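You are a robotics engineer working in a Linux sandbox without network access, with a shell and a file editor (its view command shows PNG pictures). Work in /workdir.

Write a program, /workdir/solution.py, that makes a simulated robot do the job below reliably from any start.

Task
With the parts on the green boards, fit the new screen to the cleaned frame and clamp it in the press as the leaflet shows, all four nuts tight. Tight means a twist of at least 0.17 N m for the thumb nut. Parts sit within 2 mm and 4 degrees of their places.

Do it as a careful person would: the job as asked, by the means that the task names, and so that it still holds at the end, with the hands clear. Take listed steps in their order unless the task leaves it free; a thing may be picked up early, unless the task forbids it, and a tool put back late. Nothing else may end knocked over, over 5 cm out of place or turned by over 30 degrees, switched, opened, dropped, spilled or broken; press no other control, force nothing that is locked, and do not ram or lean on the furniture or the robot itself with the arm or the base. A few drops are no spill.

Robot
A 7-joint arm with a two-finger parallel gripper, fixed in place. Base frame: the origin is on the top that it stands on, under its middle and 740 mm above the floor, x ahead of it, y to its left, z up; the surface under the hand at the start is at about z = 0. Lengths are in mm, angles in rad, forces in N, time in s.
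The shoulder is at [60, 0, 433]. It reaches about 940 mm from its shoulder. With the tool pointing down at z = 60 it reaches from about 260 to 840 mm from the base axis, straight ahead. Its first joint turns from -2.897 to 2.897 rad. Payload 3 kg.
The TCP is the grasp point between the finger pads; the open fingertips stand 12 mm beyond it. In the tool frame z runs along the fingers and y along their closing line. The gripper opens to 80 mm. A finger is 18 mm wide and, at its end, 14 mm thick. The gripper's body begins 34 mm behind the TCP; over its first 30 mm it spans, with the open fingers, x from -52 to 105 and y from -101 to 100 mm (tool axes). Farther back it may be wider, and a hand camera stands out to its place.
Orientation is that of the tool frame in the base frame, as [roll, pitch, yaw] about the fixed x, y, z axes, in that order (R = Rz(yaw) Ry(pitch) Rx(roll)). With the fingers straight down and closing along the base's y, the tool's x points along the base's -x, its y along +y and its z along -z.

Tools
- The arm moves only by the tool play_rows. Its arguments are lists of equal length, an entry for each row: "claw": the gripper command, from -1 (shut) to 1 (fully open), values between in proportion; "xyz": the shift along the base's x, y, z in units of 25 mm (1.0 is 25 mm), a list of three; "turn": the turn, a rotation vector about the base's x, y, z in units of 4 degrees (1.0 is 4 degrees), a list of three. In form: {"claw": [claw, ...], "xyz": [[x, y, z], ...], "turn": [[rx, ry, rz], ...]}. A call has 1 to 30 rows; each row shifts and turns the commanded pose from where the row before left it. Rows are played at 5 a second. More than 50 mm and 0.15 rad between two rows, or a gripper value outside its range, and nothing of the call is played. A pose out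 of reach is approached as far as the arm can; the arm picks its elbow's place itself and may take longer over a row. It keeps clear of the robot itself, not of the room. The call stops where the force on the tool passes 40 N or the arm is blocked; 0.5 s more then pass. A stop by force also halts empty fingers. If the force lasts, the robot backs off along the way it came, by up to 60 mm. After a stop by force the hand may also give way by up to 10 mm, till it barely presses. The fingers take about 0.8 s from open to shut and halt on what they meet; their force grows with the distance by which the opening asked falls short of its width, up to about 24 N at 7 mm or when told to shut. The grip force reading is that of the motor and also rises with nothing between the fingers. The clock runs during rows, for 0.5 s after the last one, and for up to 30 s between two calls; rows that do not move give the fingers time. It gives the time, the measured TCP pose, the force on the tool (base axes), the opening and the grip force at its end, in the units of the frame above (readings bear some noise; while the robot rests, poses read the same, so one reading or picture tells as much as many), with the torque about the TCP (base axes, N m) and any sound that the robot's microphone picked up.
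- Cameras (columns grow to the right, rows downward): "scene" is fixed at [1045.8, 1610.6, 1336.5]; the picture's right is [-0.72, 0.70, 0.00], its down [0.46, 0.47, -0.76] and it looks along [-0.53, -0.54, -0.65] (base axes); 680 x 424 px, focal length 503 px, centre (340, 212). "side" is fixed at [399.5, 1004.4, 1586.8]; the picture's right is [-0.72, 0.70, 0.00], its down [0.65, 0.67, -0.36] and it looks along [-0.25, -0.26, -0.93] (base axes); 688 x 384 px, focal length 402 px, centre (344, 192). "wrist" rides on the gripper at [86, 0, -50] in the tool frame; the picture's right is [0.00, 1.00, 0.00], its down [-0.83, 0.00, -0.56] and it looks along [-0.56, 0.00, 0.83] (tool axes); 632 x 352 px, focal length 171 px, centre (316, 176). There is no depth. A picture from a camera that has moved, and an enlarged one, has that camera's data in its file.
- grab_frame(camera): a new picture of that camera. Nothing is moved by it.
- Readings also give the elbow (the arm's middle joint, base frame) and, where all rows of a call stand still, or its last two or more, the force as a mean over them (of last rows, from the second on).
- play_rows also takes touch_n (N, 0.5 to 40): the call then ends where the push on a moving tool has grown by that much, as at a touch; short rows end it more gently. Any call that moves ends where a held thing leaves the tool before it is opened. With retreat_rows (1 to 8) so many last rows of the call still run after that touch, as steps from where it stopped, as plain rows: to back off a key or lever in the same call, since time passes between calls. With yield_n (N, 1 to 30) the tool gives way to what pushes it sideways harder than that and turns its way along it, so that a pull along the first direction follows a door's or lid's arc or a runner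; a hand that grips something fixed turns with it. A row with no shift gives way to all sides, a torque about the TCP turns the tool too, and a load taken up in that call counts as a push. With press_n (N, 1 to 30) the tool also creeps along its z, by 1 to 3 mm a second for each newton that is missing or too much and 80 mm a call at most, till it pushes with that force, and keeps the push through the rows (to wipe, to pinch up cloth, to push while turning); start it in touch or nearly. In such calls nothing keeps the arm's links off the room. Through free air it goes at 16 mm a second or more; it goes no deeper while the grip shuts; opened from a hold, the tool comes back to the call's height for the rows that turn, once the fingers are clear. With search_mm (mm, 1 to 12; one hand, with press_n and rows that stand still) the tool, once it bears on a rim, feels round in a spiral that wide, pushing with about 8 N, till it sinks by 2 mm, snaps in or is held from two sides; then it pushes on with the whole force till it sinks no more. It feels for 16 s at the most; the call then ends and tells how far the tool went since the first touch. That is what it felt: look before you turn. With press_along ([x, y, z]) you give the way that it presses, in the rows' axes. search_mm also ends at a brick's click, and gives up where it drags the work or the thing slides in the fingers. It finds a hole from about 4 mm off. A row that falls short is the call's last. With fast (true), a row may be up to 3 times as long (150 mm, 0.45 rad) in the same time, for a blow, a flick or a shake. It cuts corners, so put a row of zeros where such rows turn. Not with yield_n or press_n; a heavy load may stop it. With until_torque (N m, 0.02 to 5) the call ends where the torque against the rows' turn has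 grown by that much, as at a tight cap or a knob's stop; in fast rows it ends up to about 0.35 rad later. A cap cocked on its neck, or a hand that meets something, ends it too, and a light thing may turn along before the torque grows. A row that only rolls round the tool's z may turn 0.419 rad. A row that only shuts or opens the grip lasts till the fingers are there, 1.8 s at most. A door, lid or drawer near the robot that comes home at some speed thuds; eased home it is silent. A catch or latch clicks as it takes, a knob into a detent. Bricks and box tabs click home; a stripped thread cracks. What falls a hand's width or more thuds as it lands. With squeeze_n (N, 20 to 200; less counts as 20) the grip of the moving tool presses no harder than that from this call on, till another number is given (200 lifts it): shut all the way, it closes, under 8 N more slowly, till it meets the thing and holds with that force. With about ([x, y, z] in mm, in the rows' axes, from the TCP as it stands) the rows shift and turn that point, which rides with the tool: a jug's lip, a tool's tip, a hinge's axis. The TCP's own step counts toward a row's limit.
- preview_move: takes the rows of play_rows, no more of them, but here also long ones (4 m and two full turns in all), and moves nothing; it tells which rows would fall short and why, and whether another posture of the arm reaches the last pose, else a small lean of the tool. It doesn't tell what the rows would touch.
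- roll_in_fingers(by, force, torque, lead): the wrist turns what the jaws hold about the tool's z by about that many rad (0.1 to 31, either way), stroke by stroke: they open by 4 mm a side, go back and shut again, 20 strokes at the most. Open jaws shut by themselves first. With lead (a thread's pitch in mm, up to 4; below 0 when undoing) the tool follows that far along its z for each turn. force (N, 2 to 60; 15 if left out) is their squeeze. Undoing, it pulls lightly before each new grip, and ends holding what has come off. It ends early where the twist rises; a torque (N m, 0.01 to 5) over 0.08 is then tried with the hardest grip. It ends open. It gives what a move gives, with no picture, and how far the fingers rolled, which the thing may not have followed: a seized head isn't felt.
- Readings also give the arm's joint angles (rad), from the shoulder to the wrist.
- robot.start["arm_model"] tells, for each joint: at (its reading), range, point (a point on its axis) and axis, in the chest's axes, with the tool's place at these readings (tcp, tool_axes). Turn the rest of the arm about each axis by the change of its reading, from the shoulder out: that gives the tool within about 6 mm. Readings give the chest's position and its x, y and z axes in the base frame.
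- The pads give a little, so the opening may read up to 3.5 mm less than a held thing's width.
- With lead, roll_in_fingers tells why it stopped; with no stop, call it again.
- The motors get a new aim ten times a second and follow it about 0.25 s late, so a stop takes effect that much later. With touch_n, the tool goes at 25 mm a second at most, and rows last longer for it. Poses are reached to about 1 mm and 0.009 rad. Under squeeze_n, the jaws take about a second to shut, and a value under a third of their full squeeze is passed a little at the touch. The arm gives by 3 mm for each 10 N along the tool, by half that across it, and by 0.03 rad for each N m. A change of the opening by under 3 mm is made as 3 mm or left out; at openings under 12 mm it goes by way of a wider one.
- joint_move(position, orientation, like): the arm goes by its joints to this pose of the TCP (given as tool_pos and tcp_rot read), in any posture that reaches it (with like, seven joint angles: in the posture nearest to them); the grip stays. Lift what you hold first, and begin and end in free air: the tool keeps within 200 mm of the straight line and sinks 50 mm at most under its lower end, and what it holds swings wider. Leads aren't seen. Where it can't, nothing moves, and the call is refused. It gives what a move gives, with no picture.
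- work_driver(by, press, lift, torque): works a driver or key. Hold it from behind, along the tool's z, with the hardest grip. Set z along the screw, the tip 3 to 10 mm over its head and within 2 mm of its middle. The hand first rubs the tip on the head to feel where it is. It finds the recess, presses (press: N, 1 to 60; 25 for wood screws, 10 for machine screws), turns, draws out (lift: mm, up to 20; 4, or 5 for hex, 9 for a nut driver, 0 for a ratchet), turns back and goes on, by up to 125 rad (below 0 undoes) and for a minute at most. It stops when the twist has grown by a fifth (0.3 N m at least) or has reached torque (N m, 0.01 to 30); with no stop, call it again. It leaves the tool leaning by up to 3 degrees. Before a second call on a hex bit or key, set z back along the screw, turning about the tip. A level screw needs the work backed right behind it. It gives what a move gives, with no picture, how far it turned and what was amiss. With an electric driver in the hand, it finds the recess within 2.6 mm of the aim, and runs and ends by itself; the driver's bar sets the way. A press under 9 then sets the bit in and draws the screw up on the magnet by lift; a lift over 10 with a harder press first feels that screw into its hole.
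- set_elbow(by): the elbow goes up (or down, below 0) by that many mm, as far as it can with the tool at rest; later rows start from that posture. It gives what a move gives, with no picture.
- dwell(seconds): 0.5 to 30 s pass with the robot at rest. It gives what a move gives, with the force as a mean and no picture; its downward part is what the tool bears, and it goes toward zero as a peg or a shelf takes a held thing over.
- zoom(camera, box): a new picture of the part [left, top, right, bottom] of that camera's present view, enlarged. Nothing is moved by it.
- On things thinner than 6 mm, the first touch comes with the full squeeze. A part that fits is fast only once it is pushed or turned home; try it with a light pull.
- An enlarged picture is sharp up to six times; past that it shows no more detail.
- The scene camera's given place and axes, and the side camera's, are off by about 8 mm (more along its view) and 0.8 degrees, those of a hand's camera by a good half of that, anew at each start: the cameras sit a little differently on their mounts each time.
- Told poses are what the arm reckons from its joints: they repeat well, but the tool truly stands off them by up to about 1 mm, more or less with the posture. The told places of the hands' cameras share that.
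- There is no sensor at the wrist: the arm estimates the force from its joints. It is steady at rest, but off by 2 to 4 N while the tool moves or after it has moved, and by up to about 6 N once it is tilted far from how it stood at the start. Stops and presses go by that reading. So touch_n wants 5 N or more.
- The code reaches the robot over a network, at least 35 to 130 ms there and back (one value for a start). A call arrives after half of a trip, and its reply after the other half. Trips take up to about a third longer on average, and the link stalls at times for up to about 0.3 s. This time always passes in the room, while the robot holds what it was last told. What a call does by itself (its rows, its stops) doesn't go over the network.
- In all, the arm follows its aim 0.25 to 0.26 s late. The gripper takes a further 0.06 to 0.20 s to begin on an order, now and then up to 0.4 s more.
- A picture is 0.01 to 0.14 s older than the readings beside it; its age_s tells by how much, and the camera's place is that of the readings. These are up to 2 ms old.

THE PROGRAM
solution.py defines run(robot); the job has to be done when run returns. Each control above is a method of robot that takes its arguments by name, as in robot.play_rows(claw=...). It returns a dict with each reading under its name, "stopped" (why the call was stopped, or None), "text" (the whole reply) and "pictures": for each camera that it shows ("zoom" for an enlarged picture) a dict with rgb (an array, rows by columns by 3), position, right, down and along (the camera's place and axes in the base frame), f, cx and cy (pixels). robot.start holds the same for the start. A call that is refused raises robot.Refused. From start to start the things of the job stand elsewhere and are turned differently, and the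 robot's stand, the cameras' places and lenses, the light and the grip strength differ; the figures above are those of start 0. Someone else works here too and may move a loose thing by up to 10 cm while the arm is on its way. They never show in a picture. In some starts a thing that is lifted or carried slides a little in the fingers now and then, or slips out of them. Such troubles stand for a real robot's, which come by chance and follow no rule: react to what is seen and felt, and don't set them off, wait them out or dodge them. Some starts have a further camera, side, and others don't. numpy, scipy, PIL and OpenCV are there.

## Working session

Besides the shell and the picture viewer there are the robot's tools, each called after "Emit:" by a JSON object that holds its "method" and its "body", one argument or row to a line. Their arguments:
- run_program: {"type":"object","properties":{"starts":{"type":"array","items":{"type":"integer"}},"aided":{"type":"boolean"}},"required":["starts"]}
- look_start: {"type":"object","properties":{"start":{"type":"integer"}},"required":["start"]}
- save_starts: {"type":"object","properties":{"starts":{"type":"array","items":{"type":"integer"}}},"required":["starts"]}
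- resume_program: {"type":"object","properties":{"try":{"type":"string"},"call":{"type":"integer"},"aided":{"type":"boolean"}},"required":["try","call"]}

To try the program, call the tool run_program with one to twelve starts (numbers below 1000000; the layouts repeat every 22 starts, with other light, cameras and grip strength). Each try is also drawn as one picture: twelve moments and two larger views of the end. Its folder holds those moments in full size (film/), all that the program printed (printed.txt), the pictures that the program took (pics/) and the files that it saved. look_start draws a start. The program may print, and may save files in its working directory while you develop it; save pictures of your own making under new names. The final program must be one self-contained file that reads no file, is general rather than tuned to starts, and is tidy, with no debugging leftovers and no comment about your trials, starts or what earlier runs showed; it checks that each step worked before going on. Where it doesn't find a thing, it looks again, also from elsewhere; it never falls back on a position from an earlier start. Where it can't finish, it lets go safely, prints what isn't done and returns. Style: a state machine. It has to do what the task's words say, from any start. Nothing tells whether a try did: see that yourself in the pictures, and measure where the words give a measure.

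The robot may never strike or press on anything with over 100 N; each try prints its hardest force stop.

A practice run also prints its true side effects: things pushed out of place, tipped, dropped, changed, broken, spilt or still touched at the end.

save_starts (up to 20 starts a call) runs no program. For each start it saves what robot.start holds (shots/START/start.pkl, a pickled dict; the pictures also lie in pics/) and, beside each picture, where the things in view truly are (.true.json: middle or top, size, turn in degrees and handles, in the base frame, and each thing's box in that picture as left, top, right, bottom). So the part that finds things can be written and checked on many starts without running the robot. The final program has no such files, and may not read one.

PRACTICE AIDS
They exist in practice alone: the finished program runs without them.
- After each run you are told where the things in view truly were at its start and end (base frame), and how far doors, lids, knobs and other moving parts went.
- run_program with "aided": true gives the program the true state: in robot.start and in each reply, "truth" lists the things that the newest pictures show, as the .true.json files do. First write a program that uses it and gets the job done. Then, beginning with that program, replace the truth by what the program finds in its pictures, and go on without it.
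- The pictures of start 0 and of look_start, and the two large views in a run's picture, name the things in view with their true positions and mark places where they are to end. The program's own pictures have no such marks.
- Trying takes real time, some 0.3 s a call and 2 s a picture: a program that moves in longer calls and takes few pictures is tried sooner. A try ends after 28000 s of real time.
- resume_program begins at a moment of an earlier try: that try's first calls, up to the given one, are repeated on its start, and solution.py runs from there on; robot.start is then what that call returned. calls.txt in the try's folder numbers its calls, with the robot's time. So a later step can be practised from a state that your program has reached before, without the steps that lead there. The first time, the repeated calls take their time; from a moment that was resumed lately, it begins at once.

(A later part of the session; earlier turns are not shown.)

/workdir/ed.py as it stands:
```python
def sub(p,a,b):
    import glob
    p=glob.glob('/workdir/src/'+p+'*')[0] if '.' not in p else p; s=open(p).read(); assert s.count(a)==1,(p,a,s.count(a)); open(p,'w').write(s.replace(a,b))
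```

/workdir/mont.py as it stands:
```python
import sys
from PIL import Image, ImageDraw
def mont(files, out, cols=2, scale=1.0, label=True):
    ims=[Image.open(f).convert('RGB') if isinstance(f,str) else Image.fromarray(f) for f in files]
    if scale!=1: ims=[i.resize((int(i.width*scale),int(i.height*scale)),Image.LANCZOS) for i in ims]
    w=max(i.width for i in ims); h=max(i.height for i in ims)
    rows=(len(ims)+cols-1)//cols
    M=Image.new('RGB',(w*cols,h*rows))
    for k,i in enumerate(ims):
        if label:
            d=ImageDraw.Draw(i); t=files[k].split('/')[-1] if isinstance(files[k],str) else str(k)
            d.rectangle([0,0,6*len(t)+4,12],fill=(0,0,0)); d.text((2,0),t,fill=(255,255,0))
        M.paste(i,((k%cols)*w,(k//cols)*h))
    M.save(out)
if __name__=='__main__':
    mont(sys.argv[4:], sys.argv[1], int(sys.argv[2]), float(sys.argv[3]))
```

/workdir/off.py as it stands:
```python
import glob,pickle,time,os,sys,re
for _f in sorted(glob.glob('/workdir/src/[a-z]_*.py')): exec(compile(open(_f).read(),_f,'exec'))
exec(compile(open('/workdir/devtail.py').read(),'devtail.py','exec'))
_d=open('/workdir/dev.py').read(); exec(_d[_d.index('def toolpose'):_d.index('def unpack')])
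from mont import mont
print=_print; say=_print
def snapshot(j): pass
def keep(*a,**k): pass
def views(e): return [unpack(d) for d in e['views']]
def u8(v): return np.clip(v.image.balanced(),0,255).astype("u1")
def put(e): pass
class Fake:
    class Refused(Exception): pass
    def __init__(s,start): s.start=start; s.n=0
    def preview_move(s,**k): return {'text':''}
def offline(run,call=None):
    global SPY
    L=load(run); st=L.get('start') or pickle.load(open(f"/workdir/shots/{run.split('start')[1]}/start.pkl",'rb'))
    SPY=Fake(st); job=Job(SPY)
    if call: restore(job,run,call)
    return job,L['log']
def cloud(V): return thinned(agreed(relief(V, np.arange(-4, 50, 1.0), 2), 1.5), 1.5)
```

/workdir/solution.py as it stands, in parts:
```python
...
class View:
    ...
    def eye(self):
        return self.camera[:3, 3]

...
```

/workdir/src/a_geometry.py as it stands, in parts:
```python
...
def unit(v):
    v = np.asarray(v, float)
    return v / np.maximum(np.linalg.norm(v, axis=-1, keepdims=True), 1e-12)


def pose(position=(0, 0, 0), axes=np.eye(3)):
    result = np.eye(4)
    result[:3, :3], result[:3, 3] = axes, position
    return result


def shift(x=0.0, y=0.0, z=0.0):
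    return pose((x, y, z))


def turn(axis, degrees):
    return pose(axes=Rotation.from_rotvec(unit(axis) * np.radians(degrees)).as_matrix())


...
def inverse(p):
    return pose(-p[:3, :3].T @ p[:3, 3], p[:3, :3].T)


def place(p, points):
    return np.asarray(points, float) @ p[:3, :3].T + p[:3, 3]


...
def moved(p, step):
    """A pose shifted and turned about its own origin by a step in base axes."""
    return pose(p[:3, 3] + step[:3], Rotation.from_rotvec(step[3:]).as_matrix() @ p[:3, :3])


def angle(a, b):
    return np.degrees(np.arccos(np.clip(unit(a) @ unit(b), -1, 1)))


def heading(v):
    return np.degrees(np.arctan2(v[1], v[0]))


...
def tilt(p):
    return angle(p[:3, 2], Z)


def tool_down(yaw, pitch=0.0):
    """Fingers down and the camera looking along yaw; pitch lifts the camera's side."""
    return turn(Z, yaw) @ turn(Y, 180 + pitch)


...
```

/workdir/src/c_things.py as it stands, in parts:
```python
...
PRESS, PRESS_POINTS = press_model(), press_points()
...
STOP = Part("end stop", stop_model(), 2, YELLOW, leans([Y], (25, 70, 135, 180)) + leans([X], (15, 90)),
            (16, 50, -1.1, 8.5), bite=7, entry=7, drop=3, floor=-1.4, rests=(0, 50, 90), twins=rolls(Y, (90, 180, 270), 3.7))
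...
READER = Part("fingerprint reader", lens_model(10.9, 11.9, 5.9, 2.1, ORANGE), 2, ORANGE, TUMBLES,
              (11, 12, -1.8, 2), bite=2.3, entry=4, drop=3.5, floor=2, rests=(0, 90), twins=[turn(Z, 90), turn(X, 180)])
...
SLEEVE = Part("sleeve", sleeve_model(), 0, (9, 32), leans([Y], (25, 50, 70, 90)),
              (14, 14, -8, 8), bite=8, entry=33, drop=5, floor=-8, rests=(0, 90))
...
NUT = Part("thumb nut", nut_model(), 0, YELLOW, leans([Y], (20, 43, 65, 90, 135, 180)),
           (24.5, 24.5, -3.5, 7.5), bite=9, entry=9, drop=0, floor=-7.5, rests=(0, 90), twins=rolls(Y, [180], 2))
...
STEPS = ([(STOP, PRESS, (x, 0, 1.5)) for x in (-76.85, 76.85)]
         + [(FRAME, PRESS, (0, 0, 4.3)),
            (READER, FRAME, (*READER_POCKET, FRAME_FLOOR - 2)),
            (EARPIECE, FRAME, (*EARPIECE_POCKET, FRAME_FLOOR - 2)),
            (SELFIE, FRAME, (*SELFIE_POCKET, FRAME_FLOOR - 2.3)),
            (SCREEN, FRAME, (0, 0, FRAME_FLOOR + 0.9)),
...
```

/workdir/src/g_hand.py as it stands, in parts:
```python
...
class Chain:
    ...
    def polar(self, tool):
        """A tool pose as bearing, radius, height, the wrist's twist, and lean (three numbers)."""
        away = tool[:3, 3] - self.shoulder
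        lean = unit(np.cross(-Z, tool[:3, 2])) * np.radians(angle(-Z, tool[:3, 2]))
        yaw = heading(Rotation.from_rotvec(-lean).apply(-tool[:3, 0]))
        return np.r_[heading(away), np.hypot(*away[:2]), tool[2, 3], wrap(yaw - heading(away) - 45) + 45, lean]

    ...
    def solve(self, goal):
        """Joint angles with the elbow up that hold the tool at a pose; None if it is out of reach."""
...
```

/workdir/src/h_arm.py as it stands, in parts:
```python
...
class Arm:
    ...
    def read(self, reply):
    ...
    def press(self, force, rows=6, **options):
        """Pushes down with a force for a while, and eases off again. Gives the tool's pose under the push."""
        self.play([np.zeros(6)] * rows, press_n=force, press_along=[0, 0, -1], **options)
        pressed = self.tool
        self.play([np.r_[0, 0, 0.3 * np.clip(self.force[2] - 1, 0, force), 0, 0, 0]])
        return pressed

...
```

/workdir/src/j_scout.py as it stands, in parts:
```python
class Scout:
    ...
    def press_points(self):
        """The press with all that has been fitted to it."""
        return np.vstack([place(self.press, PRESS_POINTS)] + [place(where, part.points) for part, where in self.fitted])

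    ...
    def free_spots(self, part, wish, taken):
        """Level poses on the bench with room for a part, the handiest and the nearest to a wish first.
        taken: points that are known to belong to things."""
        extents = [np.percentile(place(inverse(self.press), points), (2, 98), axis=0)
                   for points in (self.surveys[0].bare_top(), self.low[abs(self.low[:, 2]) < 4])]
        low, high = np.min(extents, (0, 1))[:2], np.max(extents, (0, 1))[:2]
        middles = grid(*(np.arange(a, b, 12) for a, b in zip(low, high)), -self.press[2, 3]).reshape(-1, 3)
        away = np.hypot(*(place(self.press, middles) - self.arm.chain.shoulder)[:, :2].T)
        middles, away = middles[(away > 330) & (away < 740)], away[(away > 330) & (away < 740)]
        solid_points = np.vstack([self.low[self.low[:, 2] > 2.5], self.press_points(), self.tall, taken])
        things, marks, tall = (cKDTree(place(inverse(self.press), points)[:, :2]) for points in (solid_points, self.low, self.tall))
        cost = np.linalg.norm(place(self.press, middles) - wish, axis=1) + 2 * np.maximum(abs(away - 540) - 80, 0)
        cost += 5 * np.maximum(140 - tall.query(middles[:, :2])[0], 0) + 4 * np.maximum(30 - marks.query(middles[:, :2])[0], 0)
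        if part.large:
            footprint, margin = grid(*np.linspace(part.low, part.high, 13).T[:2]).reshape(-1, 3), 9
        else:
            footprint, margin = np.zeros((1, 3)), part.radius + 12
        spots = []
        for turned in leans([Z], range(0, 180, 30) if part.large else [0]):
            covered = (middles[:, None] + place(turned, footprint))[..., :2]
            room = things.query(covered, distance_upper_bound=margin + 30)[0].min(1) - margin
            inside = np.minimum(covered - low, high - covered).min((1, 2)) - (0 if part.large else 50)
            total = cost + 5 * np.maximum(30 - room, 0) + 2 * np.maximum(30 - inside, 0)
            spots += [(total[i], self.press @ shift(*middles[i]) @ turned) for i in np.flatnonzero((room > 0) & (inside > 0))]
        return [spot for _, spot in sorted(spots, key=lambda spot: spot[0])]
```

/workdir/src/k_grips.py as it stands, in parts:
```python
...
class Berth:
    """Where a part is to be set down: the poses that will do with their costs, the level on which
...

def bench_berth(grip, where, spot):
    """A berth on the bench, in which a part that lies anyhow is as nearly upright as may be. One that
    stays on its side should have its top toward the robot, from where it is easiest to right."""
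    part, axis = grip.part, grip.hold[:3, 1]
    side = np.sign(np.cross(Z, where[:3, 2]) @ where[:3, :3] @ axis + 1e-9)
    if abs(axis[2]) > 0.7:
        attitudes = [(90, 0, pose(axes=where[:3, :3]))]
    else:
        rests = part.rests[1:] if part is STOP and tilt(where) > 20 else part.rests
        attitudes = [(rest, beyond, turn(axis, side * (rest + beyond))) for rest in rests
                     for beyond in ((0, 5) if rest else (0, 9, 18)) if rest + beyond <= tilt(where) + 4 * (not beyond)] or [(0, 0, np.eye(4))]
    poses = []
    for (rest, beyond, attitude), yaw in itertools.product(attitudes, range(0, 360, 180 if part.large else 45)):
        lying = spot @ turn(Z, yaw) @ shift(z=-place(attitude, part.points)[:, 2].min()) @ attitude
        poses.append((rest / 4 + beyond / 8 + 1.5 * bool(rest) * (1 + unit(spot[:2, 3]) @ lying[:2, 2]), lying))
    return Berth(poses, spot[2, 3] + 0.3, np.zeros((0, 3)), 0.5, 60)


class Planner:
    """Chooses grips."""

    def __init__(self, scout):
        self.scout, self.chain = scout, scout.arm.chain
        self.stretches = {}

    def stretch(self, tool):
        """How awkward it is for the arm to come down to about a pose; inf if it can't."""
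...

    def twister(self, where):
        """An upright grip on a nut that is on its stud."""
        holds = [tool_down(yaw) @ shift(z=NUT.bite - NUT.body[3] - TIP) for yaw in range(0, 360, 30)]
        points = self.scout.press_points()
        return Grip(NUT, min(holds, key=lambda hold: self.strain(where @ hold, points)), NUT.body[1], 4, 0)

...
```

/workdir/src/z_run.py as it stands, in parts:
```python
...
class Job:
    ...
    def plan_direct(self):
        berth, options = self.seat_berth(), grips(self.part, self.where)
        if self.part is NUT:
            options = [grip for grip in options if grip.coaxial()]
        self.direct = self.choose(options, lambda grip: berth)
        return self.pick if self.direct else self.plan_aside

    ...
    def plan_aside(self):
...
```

```bash
cd /workdir; python3 - <<'E'
from ed import sub
sub('k_','''            postures = (self.chain.solve(shift(z=rise) @ tool) for rise in (0, 50))
            wrist = max(np.inf if joints is None else abs(joints[4]) for joints in postures)
''','''            low = self.chain.solve(tool)
            high = None if low is None else self.chain.solve(shift(z=50) @ tool)
            wrist = np.inf if high is None else max(abs(low[4]), abs(high[4]))
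''')
sub('k_','tool[:3, 3] / 10, 30','tool[:3, 3] / 15, 30')
E
cat > chain.py <<'E'
exec(open('off.py').read())
# offline: random lying poses, follow the relays until a direct plan exists
run,call,seed=sys.argv[1],int(sys.argv[2]),int(sys.argv[3]); job,L=offline(run,call); sc=job.scout; rng=np.random.default_rng(seed)
say=lambda *a: None
def settle(part,w):
    rest=min(part.rests,key=lambda r:abs(r-tilt(w)+8)); ax=np.cross(Z,w[:3,2])
    if np.linalg.norm(ax)>1e-3: w=moved(w,np.r_[0,0,0,unit(ax)*np.radians(rest-tilt(w))])
    return shift(z=1-place(w,part.points)[:,2].min())@w
tree=cKDTree(np.vstack([sc.low[sc.low[:,2]>3],sc.press_points(),sc.tall])[:,:2])
for k in range(int(sys.argv[4])):
    part,tl,step=[(STOP,90,0),(SLEEVE,90,8),(NUT,90,13),(STOP,180,1),(NUT,180,14),(READER,90,3),(READER,180,3)][k%7]
    while True:
        p=place(sc.press,(rng.uniform(-350,150),rng.uniform(-170,300),0))
        if tree.query(p[:2])[0]>part.radius+8 and 200<job.arm.chain.polar(pose(p))[1]<750: break
    w=shift(*p[:2])@turn(Z,rng.uniform(0,360))@turn(Y,tl); w=shift(z=1-place(w,part.points)[:,2].min())@w
    sc.frame=sc.press@shift(z=4.3); sc.fitted=[(q,(sc.press if a is PRESS else sc.frame)@shift(*s)) for q,a,s in STEPS[:step]]
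    _,a,s=STEPS[step]; job.part,job.seat=part,(sc.press if a is PRESS else sc.frame)@shift(*s); out=[]; t0=time.process_time()
    for n in range(6):
        job.where,job.points,job.barred,job.direct=w,sc.low,[],False
        try:
            if tilt(w)<=(60 if part is STOP else 20) and job.plan_direct()==job.pick: out.append('direct(%.0f/%.0f)'%tuple(angle((x@job.grip.hold)[:3,2],-Z) for x in (w,job.goal))); break
            job.plan_aside()
        except Trouble as x: out.append('FAIL'); break
        out.append('w%.0f(%.0f/%.0f)->%.0f'%(job.grip.width,*[angle((x@job.grip.hold)[:3,2],-Z) for x in (w,job.goal)],tilt(job.goal))); w=settle(part,job.goal)
    else: out.append('LOOP')
    print(part.name,tl,np.round(place(inverse(sc.press),p)[:2]),'r%.0f'%job.arm.chain.polar(pose(p))[1],*out,'%.0fs'%(time.process_time()-t0),flush=True)
E
export OMP_NUM_THREADS=1; (timeout 560 python3 chain.py 030_start7 62 1 14 > o1.txt 2>&1 &  timeout 560 python3 chain.py 030_start2 60 2 14 > o2.txt 2>&1; wait); cat o1.txt o2.txt
```

```text
end stop 90 [-94.0 277.0] r485 w50(37/3)->50 direct(43/7) 12s
sleeve 90 [-138.0  219.0] r430 w14(45/27)->18 direct(0/0) 11s
thumb nut 90 [27.0 83.0] r594 w24(45/27)->18 direct(0/0) 25s
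end stop 180 [-210.0   58.0] r365 w16(45/40)->95 w16(0/40)->50 w16(13/12)->50 w16(13/12)->50 w16(13/12)->50 w16(13/12)->50 LOOP 53s
thumb nut 180 [-270.0  286.0] r322 FAIL 178s
fingerprint reader 90 [ 38.0 118.0] r602 w12(0/0)->90 w12(0/0)->90 w12(0/0)->90 w12(0/0)->90 w12(0/0)->90 w12(0/0)->90 LOOP 40s
fingerprint reader 180 [-29.0 231.0] r539 FAIL 30s
end stop 90 [  27.0 -100.0] r641 w50(15/25)->50 w50(5/5)->50 w50(5/5)->50 w50(5/5)->50 w50(5/5)->50 w50(5/5)->50 LOOP 69s
sleeve 90 [ -8.0 200.0] r557 w14(45/27)->18 direct(0/0) 10s
thumb nut 90 [ 51.0 -80.0] r657 w15(0/0)->90 w24(0/0)->90 w24(33/42)->18 direct(0/0) 47s
end stop 180 [ 78.0 235.0] r646 FAIL 53s
end stop 90 [  57.0 -127.0] r586 w50(7/33)->50 w50(2/3)->50 w50(2/3)->50 w50(2/3)->50 w50(2/3)->50 w50(2/3)->50 LOOP 52s
sleeve 90 [-275.0   33.0] r239 w16(16/16)->90 w14(30/42)->18 direct(0/0) 19s
thumb nut 90 [134.0 151.0] r544 w24(45/27)->18 direct(0/0) 21s
end stop 180 [-94.0 249.0] r310 FAIL 30s
thumb nut 180 [-115.0  156.0] r300 FAIL 152s
fingerprint reader 90 [ 92.0 150.0] r504 w12(0/0)->90 w12(0/0)->90 w12(0/0)->90 w12(0/0)->90 w12(0/0)->90 w12(0/0)->90 LOOP 35s
fingerprint reader 180 [ 96.0 118.0] r514 FAIL 31s
end stop 90 [-101.0  155.0] r313 w50(37/3)->50 direct(35/15) 10s
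sleeve 90 [ 99.0 223.0] r503 w14(45/27)->18 direct(0/0) 12s
thumb nut 90 [137.0 108.0] r556 w24(30/42)->18 direct(0/0) 20s
end stop 180 [-98.0 271.0] r308 FAIL 30s
```

```bash
cd /workdir; python3 - <<'E'
from ed import sub
s=open('src/k_grips.py').read(); a=s.index('def bench_berth('); b=s.index('class Planner')
s=s[:a]+'''def attitudes(grip, where):
    """How a held part may be let go on the bench: the tilt at which it comes to rest, how far it
    has to topple for that, and its turn."""
    part, axis = grip.part, grip.hold[:3, 1]
    if abs(axis[2]) > 0.7:
        return [(90, 0, pose(axes=where[:3, :3]))]
    side = np.sign(np.cross(Z, where[:3, 2]) @ where[:3, :3] @ axis + 1e-9)
    rests = part.rests[1:] if part is STOP and tilt(where) > 20 else part.rests
    steepest = {0: 45 if part.tiny else 18, 50: 0, 90: 9 if part.tiny else 18}
    return [(rest, beyond, turn(axis, side * (rest + beyond))) for rest in rests for beyond in range(0, steepest[rest] + 1, 9)
            if rest + beyond <= tilt(where) + 4 * (not beyond)] or [(0, 0, np.eye(4))]


'''+s[b:]
s=s.replace('''    def twister(self, where):''','''    def bench_berth(self, grip, where, spot):
        """A berth on the bench, in which a part that lies anyhow is as nearly upright as may be. One
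        that stays on its side has to lie so that the hand can lean over to right it."""
        part, poses = grip.part, []
        for (rest, beyond, attitude), yaw in itertools.product(attitudes(grip, where), range(0, 360, 180 if part.large else 45)):
            lying = spot @ turn(Z, yaw) @ shift(z=-place(attitude, part.points)[:, 2].min()) @ attitude
            righting = shift(*spot[:3, 3] + 18 * Z) @ tool_down(heading(lying[:3, 2]), 45)
            poses.append((rest / 4 + beyond / 8 + (min(2 * self.stretch(righting), 10) if rest else 0), lying))
        return Berth(sorted(poses, key=lambda option: option[0]), spot[2, 3] + 0.3, np.zeros((0, 3)), 4 if part.tiny else 1.5, 60)

    def twister(self, where):''')
open('src/k_grips.py','w').write(s)
s=open('src/z_run.py').read().replace('bench_berth(','self.planner.bench_berth('); open('src/z_run.py','w').write(s)
sub('j_','cost += 5 * np.maximum(140 - tall','cost += 8 * np.maximum(160 - tall')
E
export OMP_NUM_THREADS=1; (timeout 560 python3 chain.py 030_start7 62 1 14 > o1.txt 2>&1 &  timeout 560 python3 chain.py 030_start2 60 2 14 > o2.txt 2>&1; wait); cat o1.txt o2.txt
```

```text
end stop 90 [-94.0 277.0] r485 w50(37/2)->50 direct(43/7) 10s
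sleeve 90 [-138.0  219.0] r430 w14(45/27)->18 direct(0/0) 13s
thumb nut 90 [27.0 83.0] r594 w24(45/27)->18 direct(0/0) 29s
end stop 180 [-210.0   58.0] r365 w16(38/35)->108 w16(0/40)->50 direct(50/0) 28s
thumb nut 180 [-270.0  286.0] r322 w24(45/27)->108 w24(45/27)->18 direct(0/0) 76s
fingerprint reader 90 [ 38.0 118.0] r602 w12(7/37)->45 direct(0/0) 17s
fingerprint reader 180 [-29.0 231.0] r539 FAIL 53s
end stop 90 [  27.0 -100.0] r641 w50(15/25)->50 w50(2/2)->50 w50(2/2)->50 w50(2/2)->50 w50(2/2)->50 w50(2/2)->50 LOOP 55s
sleeve 90 [ -8.0 200.0] r557 w14(45/27)->18 direct(0/0) 12s
thumb nut 90 [ 51.0 -80.0] r657 w15(0/0)->90 w24(45/27)->18 direct(0/0) 30s
end stop 180 [ 78.0 235.0] r646 w50(45/27)->108 w50(38/2)->50 direct(35/15) 27s
thumb nut 180 [ 10.0 223.0] r577 w24(45/27)->108 w24(45/27)->18 direct(0/0) 89s
fingerprint reader 90 [ 53.0 283.0] r629 w12(30/24)->36 direct(0/0) 16s
fingerprint reader 180 [-109.0  251.0] r465 FAIL 43s
end stop 90 [  57.0 -127.0] r586 w50(7/32)->50 direct(43/7) 11s
sleeve 90 [-275.0   33.0] r239 w16(16/16)->90 w14(45/27)->18 direct(0/0) 20s
thumb nut 90 [134.0 151.0] r544 w24(45/27)->18 direct(0/0) 25s
end stop 180 [-94.0 249.0] r310 w50(45/27)->108 w50(38/2)->50 direct(43/7) 21s
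thumb nut 180 [-115.0  156.0] r300 w24(45/27)->108 w24(45/27)->18 direct(0/0) 65s
fingerprint reader 90 [ 92.0 150.0] r504 w12(22/40)->27 direct(0/0) 18s
fingerprint reader 180 [ 96.0 118.0] r514 FAIL 52s
end stop 90 [-101.0  155.0] r313 w50(37/2)->50 direct(43/7) 8s
sleeve 90 [ 99.0 223.0] r503 w14(45/27)->18 direct(0/0) 11s
thumb nut 90 [137.0 108.0] r556 w24(30/42)->18 direct(0/0) 22s
end stop 180 [-98.0 271.0] r308 w50(45/27)->108 w50(38/2)->50 direct(43/7) 21s
thumb nut 180 [-97.0 283.0] r311 w24(45/27)->108 w24(45/27)->18 direct(0/0) 62s
fingerprint reader 90 [-5.0 91.0] r424 w12(0/45)->45 direct(0/0) 13s
fingerprint reader 180 [  42.0 -164.0] r599 FAIL 17s
```

```bash
cd /workdir && ls && wc -l src/*.py && cat build.sh && cat dry.py && cat chain.py
```

```text
S
__pycache__
base.py
build.sh
cal2.pkl
cal3.pkl
calls.py
chain.py
crop.py
dev.py
dev_cal.py
devtail.py
dry.py
ed.py
ev.py
exp.py
frw.pkl
grid.py
meas.py
mkset.py
mont.py
o1.txt
o2.txt
off.py
old
ortho.py
pics
pre.py
runs
sets
shots
show.py
solution.py
src
st017.pkl
st020.pkl
st021.pkl
start0
stops.pkl
t.py
t2.py
truth_all.pkl
truthtab.py
v
    92 src/a_geometry.py
   157 src/b_models.py
   183 src/c_things.py
   133 src/d_vision.py
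   127 src/e_fitting.py
   148 src/f_recognition.py
    87 src/g_hand.py
   218 src/h_arm.py
    80 src/i_bench.py
   222 src/j_scout.py
   232 src/k_grips.py
   134 src/l_finder.py
   208 src/m_hands.py
   256 src/z_run.py
  2277 total
#!/bin/bash
# build.sh [final | file...]
cd /workdir
if [ "$1" = final ]; then cat src/[a-z]_*.py | grep -v '#D$' > solution.py; else cat src/[a-z]_*.py devtail.py "$@" > solution.py; fi
python3 -m py_compile solution.py && wc -l solution.py


def _direct(self):
    nxt = _pd(self)
    if not self.direct: return nxt
    say('  DRY ready', self.part.name); self.finder.left.pop(); self.finder.strangers.append((self.part, self.where))
    self.scout.low = np.vstack([self.scout.low, thinned(place(self.where, self.part.points), 2)])
    if self.part is FRAME: self.scout.frame = self.goal
    self.scout.fitted.append((self.part, self.goal)); self.tries = 0
    return None if len(self.scout.fitted) == len(STEPS) else self.next_step
_pd = Job.plan_direct; Job.plan_direct = _direct
_pp = Scout.press_points
exec(open('off.py').read())
# offline: random lying poses, follow the relays until a direct plan exists
run,call,seed=sys.argv[1],int(sys.argv[2]),int(sys.argv[3]); job,L=offline(run,call); sc=job.scout; rng=np.random.default_rng(seed)
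say=lambda *a: None
def settle(part,w):
    rest=min(part.rests,key=lambda r:abs(r-tilt(w)+8)); ax=np.cross(Z,w[:3,2])
    if np.linalg.norm(ax)>1e-3: w=moved(w,np.r_[0,0,0,unit(ax)*np.radians(rest-tilt(w))])
    return shift(z=1-place(w,part.points)[:,2].min())@w
tree=cKDTree(np.vstack([sc.low[sc.low[:,2]>3],sc.press_points(),sc.tall])[:,:2])
for k in range(int(sys.argv[4])):
    part,tl,step=[(STOP,90,0),(SLEEVE,90,8),(NUT,90,13),(STOP,180,1),(NUT,180,14),(READER,90,3),(READER,180,3)][k%7]
    while True:
        p=place(sc.press,(rng.uniform(-350,150),rng.uniform(-170,300),0))
        if tree.query(p[:2])[0]>part.radius+8 and 200<job.arm.chain.polar(pose(p))[1]<750: break
    w=shift(*p[:2])@turn(Z,rng.uniform(0,360))@turn(Y,tl); w=shift(z=1-place(w,part.points)[:,2].min())@w
    sc.frame=sc.press@shift(z=4.3); sc.fitted=[(q,(sc.press if a is PRESS else sc.frame)@shift(*s)) for q,a,s in STEPS[:step]]
    _,a,s=STEPS[step]; job.part,job.seat=part,(sc.press if a is PRESS else sc.frame)@shift(*s); out=[]; t0=time.process_time()
    for n in range(6):
        job.where,job.points,job.barred,job.direct=w,sc.low,[],False
        try:
            if tilt(w)<=(60 if part is STOP else 20) and job.plan_direct()==job.pick: out.append('direct(%.0f/%.0f)'%tuple(angle((x@job.grip.hold)[:3,2],-Z) for x in (w,job.goal))); break
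            job.plan_aside()
        except Trouble as x: out.append('FAIL'); break
        out.append('w%.0f(%.0f/%.0f)->%.0f'%(job.grip.width,*[angle((x@job.grip.hold)[:3,2],-Z) for x in (w,job.goal)],tilt(job.goal))); w=settle(part,job.goal)
    else: out.append('LOOP')
    print(part.name,tl,np.round(place(inverse(sc.press),p)[:2]),'r%.0f'%job.arm.chain.polar(pose(p))[1],*out,'%.0fs'%(time.process_time()-t0),flush=True)
```

```bash
cd /workdir && cat src/k_grips.py
```

```text
# ----------------------------------------------------------------------------------------------
# Grips: how a part may be held so that it can be both taken up and set down.
# ----------------------------------------------------------------------------------------------

PLAY = 1.8


class Grip:
    """A way to hold a part: hold is the tool's pose in the part's frame, and gap is how far from
    the part the open fingers are."""

    def __init__(self, part, hold, width, gap, cost):
        self.part, self.hold, self.width, self.gap, self.cost = part, hold, width, gap, cost

    def load(self):
        """The part's box in the tool's frame."""
        return [self.part.box(inverse(self.hold))]

    def coaxial(self):
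        return self.hold[2, 2] < -0.999 and np.hypot(*self.hold[:2, 3]) < 0.5

    def fingers(self, gap=None):
        """The room that the fingers take as they shut on the part from a gap away, or let it go."""
        shut, opened = finger_boxes(self.width + 1), finger_boxes(self.width + 2 * (gap or self.gap))
        return [(pose((a + b)[:3, 3] / 2), half + abs(a - b)[:3, 3] / 2) for (a, half), (b, _) in zip(shut, opened)]


def pad_places(part, breadth, pitch):
    """Places of the TCP beside a face of a part, for a hand pitched against it, with their costs."""
    bottom, top = part.body[2:]
    half = breadth / 2 if part.folds and part is not PLATE else 3.0
    face = grid(np.linspace(-half, half, 41), np.linspace(bottom, top, 21))[..., [0, 2, 1]].reshape(-1, 3)
    face = place(turn(Y, -180 - pitch), face)
    wanted = min(2 * half, 18) * min(part.bite, top - bottom) / (2 * half * (top - bottom))
    offsets = (0, 10, -10, 20, -20, 32, -32) if half > 40 else (0, 2, -2, 4, -4, 6.5, -6.5)
    for offset in face[:, 0].mean() + np.array(offsets):
        beside = face[abs(face[:, 0] - offset) <= 9]
        for bite in part.bite * np.array([0.6, 0.8, 1, 1.25, 1.6]):
            depth = beside[:, 2].min(initial=1e3) + bite - TIP
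            covered = beside[(beside[:, 2] < depth + TIP) & (beside[:, 2] > depth - 6.5)]
            share = len(covered) / len(face) / wanted
            if share > 0.25:
                aside = abs(covered[:, 0].mean() - face[:, 0].mean()) / (15 if half > 40 else 3)
                cost = 2.5 * abs(np.log(share)) + 0.5 * abs(np.log(bite / part.bite)) + aside
                yield (offset, 0, depth), cost + abs(covered[:, 0].mean() - offset) / 6


def grips(part, where):
    """All ways to hold a part from above."""
    found = []
    yaws = (0, 180) if part.large else (0, 90, 180, 270)
    if not part.folds or part is PLATE:
        yaws = heading(where[2, :2]) + np.arange(0, 360, 15)
    places = {}
    for yaw in yaws:
        faced = where @ turn(Z, yaw)
        roll, plumb = abs(90 - angle(faced[:3, 1], Z)), np.degrees(np.arctan2(faced[2, 0], faced[2, 2]))
        breadth, width = part.body[:2] if round(yaw) % 180 == 0 else part.body[1::-1]
        pitches = (0, 8, -8, 16, -16, 26, -26) if abs(plumb) < 12 else np.arange(-180, 180, 7.5)
        for pitch in pitches:
            lean = wrap(pitch - plumb)
            if roll < 28 and -42 < lean < 56:
                if (breadth, pitch) not in places:
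                    places[breadth, pitch] = list(pad_places(part, breadth, pitch))
                for position, cost in places[breadth, pitch]:
                    hold = tool_down(yaw, pitch) @ shift(*position)
                    cost += (abs(lean) + 2 * roll) / 25
                    found += [Grip(part, hold, width, 4, cost), Grip(part, hold, width, 2, cost + 1)]
    return found


def rough_grips(part, where):
    """Ways to seize a small level part askew, so that it turns as the fingers shut."""
    found = []
    if part.folds and not part.large and tilt(where) < 12:
        for yaw in (yaw for yaw in range(0, 360, 15) if 0 < abs(wrap(yaw, 90)) < (20 if part is STOP else 50)):
            width = np.ptp(place(turn(Z, -yaw), part.points)[:, 1])
            for (position, cost), pitch in ((p, pitch) for pitch in (0, 16, -16) for p in pad_places(part, min(part.body[:2]), pitch)):
                cost += 4 + abs(wrap(yaw, 90)) / 20 + abs(pitch) / 25
                found.append(Grip(part, tool_down(yaw, pitch) @ shift(*position), width, 2, cost))
    return found


def side_grips(part, where):
    """Ways to hold a small part that lies on its side by its top and its bottom, to carry it as it lies."""
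    found = []
    if not part.large and not part.tiny and abs(tilt(where) - 90) < 25:
        bottom, top = part.body[2] if part is STOP else part.low[2], part.body[3]
        tips = shift(*place(where, (0, 0, (bottom + top) / 2)) - 0.1 * part.body[0] * Z)
        for yaw, pitch in itertools.product((90, -90), (0, 16, -16, 30, -30)):
            tool = tips @ tool_down(heading(where[:3, 2]) + yaw, pitch) @ shift(z=-TIP)
            found += [Grip(part, inverse(where) @ tool, top - bottom, gap, 4 + abs(pitch) / 25 - gap / 2) for gap in (4, 2)]
    return found


def crowding(tool, boxes, points, margin):
    """How much points get in the way of boxes of the tool's frame."""
    local = place(inverse(tool), points[points[:, 2] > lowest(tool, boxes) - margin])
    return np.clip(1 - distance_to(local, boxes) / margin, 0, 2).sum()


class Berth:
    """Where a part is to be set down: the poses that will do with their costs, the level on which
    the fingers would land, the points that they must keep clear of, how far the part may drop, and
    how far the hand may lean."""

    def __init__(self, poses, floor, points, drop, lean):
        self.poses, self.floor, self.drop, self.lean = poses, floor, drop, lean
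        self.points = near(points, poses[0][1][:3, 3], 75)


def attitudes(grip, where):
    """How a held part may be let go on the bench: the tilt at which it comes to rest, how far it
    has to topple for that, and its turn."""
    part, axis = grip.part, grip.hold[:3, 1]
    if abs(axis[2]) > 0.7:
        return [(90, 0, pose(axes=where[:3, :3]))]
    side = np.sign(np.cross(Z, where[:3, 2]) @ where[:3, :3] @ axis + 1e-9)
    rests = part.rests[1:] if part is STOP and tilt(where) > 20 else part.rests
    steepest = {0: 45 if part.tiny else 18, 50: 0, 90: 9 if part.tiny else 18}
    return [(rest, beyond, turn(axis, side * (rest + beyond))) for rest in rests for beyond in range(0, steepest[rest] + 1, 9)
            if rest + beyond <= tilt(where) + 4 * (not beyond)] or [(0, 0, np.eye(4))]


class Planner:
    """Chooses grips."""

    def __init__(self, scout):
        self.scout, self.chain = scout, scout.arm.chain
        self.stretches = {}

    def stretch(self, tool):
        """How awkward it is for the arm to come down to about a pose; inf if it can't."""
        key = tuple(np.round(np.r_[tool[:3, 3] / 15, 30 * tool[:3, 0], 30 * tool[:3, 2]]))
        if key not in self.stretches:
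            low = self.chain.solve(tool)
            high = None if low is None else self.chain.solve(shift(z=50) @ tool)
            wrist = np.inf if high is None else max(abs(low[4]), abs(high[4]))
            self.stretches[key] = 2 * max(wrist - 1, 0) + self.chain.twist_cost(tool) / 2
        return self.stretches[key]

    def strain(self, tool, points):
        """How awkward a pose is for the hand's body and for the arm; inf if it can't be taken."""
        if lowest(tool, HAND_BOXES) < 7 or self.stretch(tool) == np.inf:
            return np.inf
        if clearance(shift(z=30) @ tool, HAND_BOXES, near(self.scout.tall, tool[:3, 3], 330), 8) < 8:
            return np.inf
        crowded = crowding(tool, HAND_BOXES, points, 6)
        return np.inf if crowded > 12 else crowded / 4 + self.stretch(tool)

    def shortfall(self, grip, tool, berth):
        """How far above its berth a part is when the fingers can go no lower."""
        fingers = grip.fingers(PLAY)
        least = max(berth.floor + 0.3 - lowest(tool, fingers), 0)
        for rise in np.arange(least, berth.drop + 0.01, 0.5):
            if clearance(shift(z=rise) @ tool, fingers, berth.points, 0.3) >= 0.3:
                return rise
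        return np.inf

    def choose(self, options, where, points, berths, barred=()):
        """The best of some grips on a part amid points, and the pose in which to set it down; None if
        there is none. berths gives the berth for a grip. Tool poses like the barred ones are avoided."""
        if not options:
            return None
        part = options[0].part
        bottom = place(where, part.points)[:, 2].min()
        floor = max(bottom, 0) + 0.6 if bottom < 8 else bottom - 2
        points = near(points, where[:3, 3], 160)
        points = points[(distance_to(points, [part.box(where)]) > 2.5) & (points[:, 2] > min(bottom, 5) + 2)]
        solid_points = near(self.scout.press_points(), where[:3, 3], 160)
        close, solid_close = (near(cloud, where[:3, 3], 75) for cloud in (points, solid_points))
        best, choice, known = np.inf, None, {}
        for grip in sorted(options, key=lambda grip: grip.cost):
            if grip.cost >= best:
                break
            tool, fingers = where @ grip.hold, grip.fingers()
            if lowest(tool, fingers) < floor or clearance(tool, fingers, solid_close, 0.3) < 0.3:
                continue
            cost = grip.cost + min(crowding(tool, fingers, close, 1.5) / 4, 8)
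            cost += 3 * sum(abs(tool[:3, 1] @ other[:3, 1]) > 0.9 for other in barred)
            cost += 3 * sum(abs(difference(tool, other)[3:]).max() < 0.1 for other in barred)
            cost += self.strain(tool, np.vstack([points, solid_points])) if cost < best else 0
            eye = place(tool @ shift(z=-25), self.scout.camera.mount[:3, 3])
            berth = berths(grip) if cost < best and self.scout.in_sight(where[:3, 3], eye, 5) else None
            for extra, goal in berth.poses if berth else ():
                key = np.round(goal @ grip.hold, 2).tobytes() + bytes([int(grip.width)])
                if key not in known and cost + extra < best:
                    known[key] = self.awkwardness(grip, goal @ grip.hold, berth)
                if cost + extra + known.get(key, np.inf) < best:
                    best, choice = cost + extra + known[key], (grip, goal)
        if choice: say('plan', part.name, 'cost %.1f' % best, 'w', choice[0].width, 'gap', choice[0].gap, choice[0].hold[:3, 3], 'lean %.0f %.0f' % tuple(angle((w @ choice[0].hold)[:3, 2], -Z) for w in (where, choice[1])))  #D
        return choice

    def resting(self, grip, where, points):
        """The pose in which the shut fingers rest on top of a part, upright if there is room for that."""
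        sides = (np.arange(-size, size + 1) / 2 for size in grip.part.body[:2])
        face = place(where, grid(*sides, grip.part.high[2]).reshape(-1, 3))
        leaning = where @ grip.hold
        plumb = shift(*place(leaning, (0, 0, TIP))) @ tool_down(heading(leaning[:3, 1]) - 90)
        solid_points = self.scout.press_points()
        for tool in (plumb, leaning):
            local = place(inverse(tool), face)
            tool = tool @ shift(z=local[(abs(local[:, :2]) < (9, 14)).all(1), 2].min(initial=50) - TIP)
            if clearance(tool, finger_boxes(0), solid_points, 1) >= 1 and self.strain(tool, np.vstack([points, solid_points])) < 6:
                break
        return tool

    def bench_berth(self, grip, where, spot):
        """A berth on the bench, in which a part that lies anyhow is as nearly upright as may be. One
        that stays on its side has to lie so that the hand can lean over to right it."""
        part, poses = grip.part, []
        for (rest, beyond, attitude), yaw in itertools.product(attitudes(grip, where), range(0, 360, 180 if part.large else 45)):
            lying = spot @ turn(Z, yaw) @ shift(z=-place(attitude, part.points)[:, 2].min()) @ attitude
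            righting = shift(*spot[:3, 3] + 18 * Z) @ tool_down(heading(lying[:3, 2]), 45)
            poses.append((rest / 4 + beyond / 8 + (min(2 * self.stretch(righting), 10) if rest else 0), lying))
        return Berth(sorted(poses, key=lambda option: option[0]), spot[2, 3] + 0.3, np.zeros((0, 3)), 4 if part.tiny else 1.5, 60)

    def twister(self, where):
        """An upright grip on a nut that is on its stud."""
        holds = [tool_down(yaw) @ shift(z=NUT.bite - NUT.body[3] - TIP) for yaw in range(0, 360, 30)]
        points = self.scout.press_points()
        return Grip(NUT, min(holds, key=lambda hold: self.strain(where @ hold, points)), NUT.body[1], 4, 0)

    def awkwardness(self, grip, tool, berth):
        lean = angle(tool[:3, 2], -Z)
        rise = self.shortfall(grip, tool, berth) if lean < berth.lean else np.inf
        if rise == np.inf:
            return rise
        points = np.vstack([near(self.scout.low, tool[:3, 3], 160), berth.points])
        return lean / 15 + 2 * rise / max(berth.drop, 1) + self.strain(shift(z=rise) @ tool, points)
```

```bash
cd /workdir && cat src/z_run.py
```

```text
# ----------------------------------------------------------------------------------------------
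# The job, as a state machine. Each state is a method that gives the next one, or None at the end.
# ----------------------------------------------------------------------------------------------

class Job:
    TRIES = 16

    def __init__(self, robot):
        self.arm = Arm(robot)
        self.camera = Camera(self.arm)
        self.scout = Scout(self.arm, self.camera)
        self.finder, self.planner = Finder(self.scout), Planner(self.scout)
        self.hands = Hands(self.scout, self.planner)
        self.in_the_way = None
        self.part = self.seat = self.where = self.points = self.grip = self.goal = None
        self.direct = self.refused = False
        self.barred, self.tries, self.tightened = [], 0, 0

    def run(self, state):
        while state is not None:
            try:
                state = state()
            except (Trouble, self.arm.robot.Refused) as trouble:
                print(f"Trouble: {trouble}")
                say('  in state', state.__name__)  #D
                state = None if state in (self.finish, self.give_up) else self.after(trouble)

    def after(self, trouble):
        """The state that deals with a trouble."""
        self.tries += 4 if isinstance(trouble, Blocked) else 1
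        if self.tries > self.TRIES:
            return self.give_up
        if isinstance(trouble, Dropped):
            return self.after_drop
        return self.put_aside if self.arm.holding else self.back_off

    def map_bench(self):
        scout = self.scout
        self.camera.look_at_fingers()
        scout.find_press()
        scout.survey_bench()
        scout.measure_press()
        say('press', scout.press[:3, 3], heading(scout.press[:3, 0]))  #D
        self.in_the_way = [PLATE] + self.finder.on_press()
        return self.next_step

    def next_step(self):
        """Clears the press, fits the parts in the leaflet's order, and goes round the nuts once more."""
        fitted = self.scout.fitted
        self.barred = []
        snapshot(self)  #D
        if self.in_the_way:
            self.part, self.seat = self.in_the_way[0], None
        elif len(fitted) < len(STEPS):
            self.part, anchor, position = STEPS[len(fitted)]
            self.seat = (self.scout.press if anchor is PRESS else self.scout.frame) @ shift(*position)
        elif self.tightened < len(STUDS):
            self.part, self.seat = fitted[self.tightened - len(STUDS)]
        else:
            return self.finish
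        say('STEP', len(fitted), self.part.name, 'park' if self.seat is None else '')  #D
        return self.locate

    def locate(self):
        if len(self.scout.fitted) == len(STEPS):
            self.where, self.points = self.seat, self.scout.low
            return self.tighten
        self.where, points = self.finder.find(self.part)
        self.scout.forget(self.part, self.where)
        self.points = np.vstack([points, self.scout.low, self.finder.left_points()])
        if self.part is NUT and self.seat is not None and self.on_stud():
            return self.tighten
        self.finder.left.append((self.part, self.where))
        leaning = tilt(self.where) > (60 if self.part is STOP else 20)
        return self.plan_aside if self.seat is None or leaning else self.plan_direct

    def on_stud(self):
        offset = (self.where - self.seat)[:3, 3]
        return np.hypot(*offset[:2]) < 2 and -2 < offset[2] < NUT.entry - 1 and tilt(self.where) < 8

    def seat_berth(self):
        poses = [(0, self.seat @ like) for like in self.part.like_turns()]
        return Berth(poses, self.seat[2, 3] + self.part.floor, self.scout.press_points(), self.part.drop, 18)

    def choose(self, options, berths):
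        """Picks a grip and a goal that the arm can go to. Tells whether there is one."""
        barred = list(self.barred)
        for _ in range(3):
            choice = self.planner.choose(options, self.where, self.points, berths, barred)
            if choice is None:
                return False
            self.grip, self.goal = choice
            tools = [self.where @ self.grip.hold, shift(z=5) @ self.goal @ self.grip.hold]
            if self.scout.can_visit(tools, HAND_BOXES + self.grip.fingers() + self.grip.load()):
                return True
            say('  cannot visit')  #D
            barred.append(tools[0])
        return False

    def plan_direct(self):
        berth, options = self.seat_berth(), grips(self.part, self.where)
        if self.part is NUT:
            options = [grip for grip in options if grip.coaxial()]
        self.direct = self.choose(options, lambda grip: berth)
        return self.pick if self.direct else self.plan_aside

    def free_spots(self, wish):
        """A few free places on the bench for the part in hand, well apart."""
        spots = []
        for spot in self.scout.free_spots(self.part, wish, self.finder.left_points()):
            if len(spots) < 5 and all(np.linalg.norm(difference(spot, other) * (1, 1, 1, 0, 0, 80)) > 70 for other in spots):
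                spots.append(spot)
        return spots

    def plan_aside(self):
        self.direct = False
        options = sum((kind(self.part, self.where) for kind in (grips, rough_grips, side_grips)), [])
        for spot in self.free_spots(self.where[:3, 3]):
            if self.choose(options, lambda grip: self.planner.bench_berth(grip, self.where, spot)):
                say('  spot', place(inverse(self.scout.press), spot[:3, 3]), 'tilt %.0f' % tilt(self.goal))  #D
                return self.pick
        raise Trouble(f"there is no way to take hold of the {self.part.name}")

    def pick(self):
        part, grip, tool = self.part, self.grip, self.where @ self.grip.hold
        self.barred.append(tool)
        self.scout.travel(tool @ shift(z=-25), opening=grip.width + 2 * grip.gap)
        gauged = part.thin and tilt(self.where) < 12
        self.hands.look_again(part, self.where, 3.5 if gauged else 2.5)
        if gauged:
            self.where = self.hands.gauge(grip, self.where, self.points)
        self.hands.reach_for(grip, self.where)
        self.hands.shut_on(grip, self.where)
        self.barred.pop()
        self.finder.left.pop()
        self.arm.rise(25, 10)
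        return self.insert if self.direct else self.set_aside

    def set_aside(self):
        self.hands.set_down(self.grip, self.goal)
        self.hands.let_go()
        self.finder.left.append((self.part, self.goal))
        if self.seat is None:
            self.in_the_way.pop(0)
            if self.part.large:
                self.scout.survey_around(self.where[:3, 3])
            return self.next_step
        self.tries += 1
        return self.give_up if self.tries > self.TRIES else self.look_over_press if self.refused else self.locate

    def look_over_press(self):
        """Looks for what may have kept a part out of its place."""
        self.refused = False
        self.scout.survey_around(self.scout.press[:3, 3])
        self.in_the_way = self.finder.on_press()
        return self.next_step if self.in_the_way else self.locate

    def put_aside(self):
        """Finds a place on the bench for a part that couldn't be fitted."""
        self.arm.rise(20, 10)
        self.direct = False
        for spot in self.free_spots(self.arm.tool[:3, 3]):
            berth = self.planner.bench_berth(self.grip, self.where, spot)
            cost, self.goal = min(((cost + self.planner.awkwardness(self.grip, goal @ self.grip.hold, berth), goal)
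                                   for cost, goal in berth.poses), key=lambda option: option[0])
            if cost < np.inf:
                return self.set_aside
        return self.give_up

    def insert(self):
        try:
            self.hands.insert(self.grip, self.goal, self.seat_berth())
        except Obstructed:
            self.refused = True
            raise
        if self.part is NUT:
            return self.screw_down
        self.hands.let_go()
        self.finder.left.append((self.part, self.goal))
        return self.press_home if self.part.thin else self.check

    def press_home(self):
        if not self.hands.press_home(self.part, self.goal):
            raise Trouble(f"the {self.part.name} doesn't lie flush")
        return self.check

    def tighten(self):
        """Goes back to a nut that is on its stud."""
        self.goal, self.grip = self.seat, self.planner.twister(self.where)
        self.scout.travel(self.where @ self.grip.hold @ shift(z=-25), opening=self.grip.width + 2 * self.grip.gap)
        self.hands.reach_for(self.grip, self.where)
        return self.screw_down

    def screw_down(self):
        again = len(self.scout.fitted) == len(STEPS)
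        if not again:
            self.finder.left.append((self.part, self.goal))
        if not self.hands.screw_down():
            raise Trouble("the nut hasn't got tight")
        if again:
            self.tightened, self.tries = self.tightened + 1, 0
        return self.next_step if again else self.check

    def check(self):
        """Looks whether the part is in its seat."""
        where, seated = self.finder.measure(self.part, self.goal)
        if not seated:
            raise Trouble(f"the {self.part.name} isn't seated")
        if self.part is FRAME:
            self.scout.frame = upright(where)
            self.goal = self.scout.frame = self.hands.gauge_frame()
        self.finder.left.pop()
        self.scout.fitted.append((self.part, self.goal))
        self.tries = 0
        return self.next_step

    def after_drop(self):
        """Looks for a part that has slipped out, first in its seat if it was over that."""
        below = self.arm.tool @ inverse(self.grip.hold)
        self.arm.rise(20, 10)
        self.arm.set_opening(40)
        if self.direct and np.hypot(*(below - self.goal)[:2, 3]) < 8:
            self.finder.left.append((self.part, self.goal))
            return self.locate if self.part is NUT else self.press_home if self.part.thin else self.check
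        self.finder.lose(self.part, below[:3, 3])
        return self.locate

    def back_off(self):
        """Frees the fingers and goes up, to try again."""
        arm = self.arm
        if arm.claw == -1 and arm.opening > 2:
            arm.set_opening(arm.opening + 8)
        if arm.tool[2, 3] < 90:
            arm.move(arm.tool @ shift(z=-20), stride=10)
        return self.map_bench if self.in_the_way is None else self.locate

    def finish(self):
        print("The screen is fitted and clamped.")
        self.arm.rise(60)

    def give_up(self):
        """Tells what is left to do, lowers what the hand holds until it lands, and draws back."""
        arm = self.arm
        undone = [f"the {part.name}" for part, _, _ in STEPS[len(self.scout.fitted):]]
        print("Not done:", ", ".join(undone + ["the last tightening of the nuts"]))
        if arm.holding:
            arm.feel(shift(z=-lowest(arm.tool, self.grip.load())) @ arm.tool, 3, 6)
            arm.set_opening(arm.opening + 8)
        arm.rise(max(130 - arm.tool[2, 3], 0))


def run(robot):
    job = Job(robot)
    job.run(job.map_bench)
```

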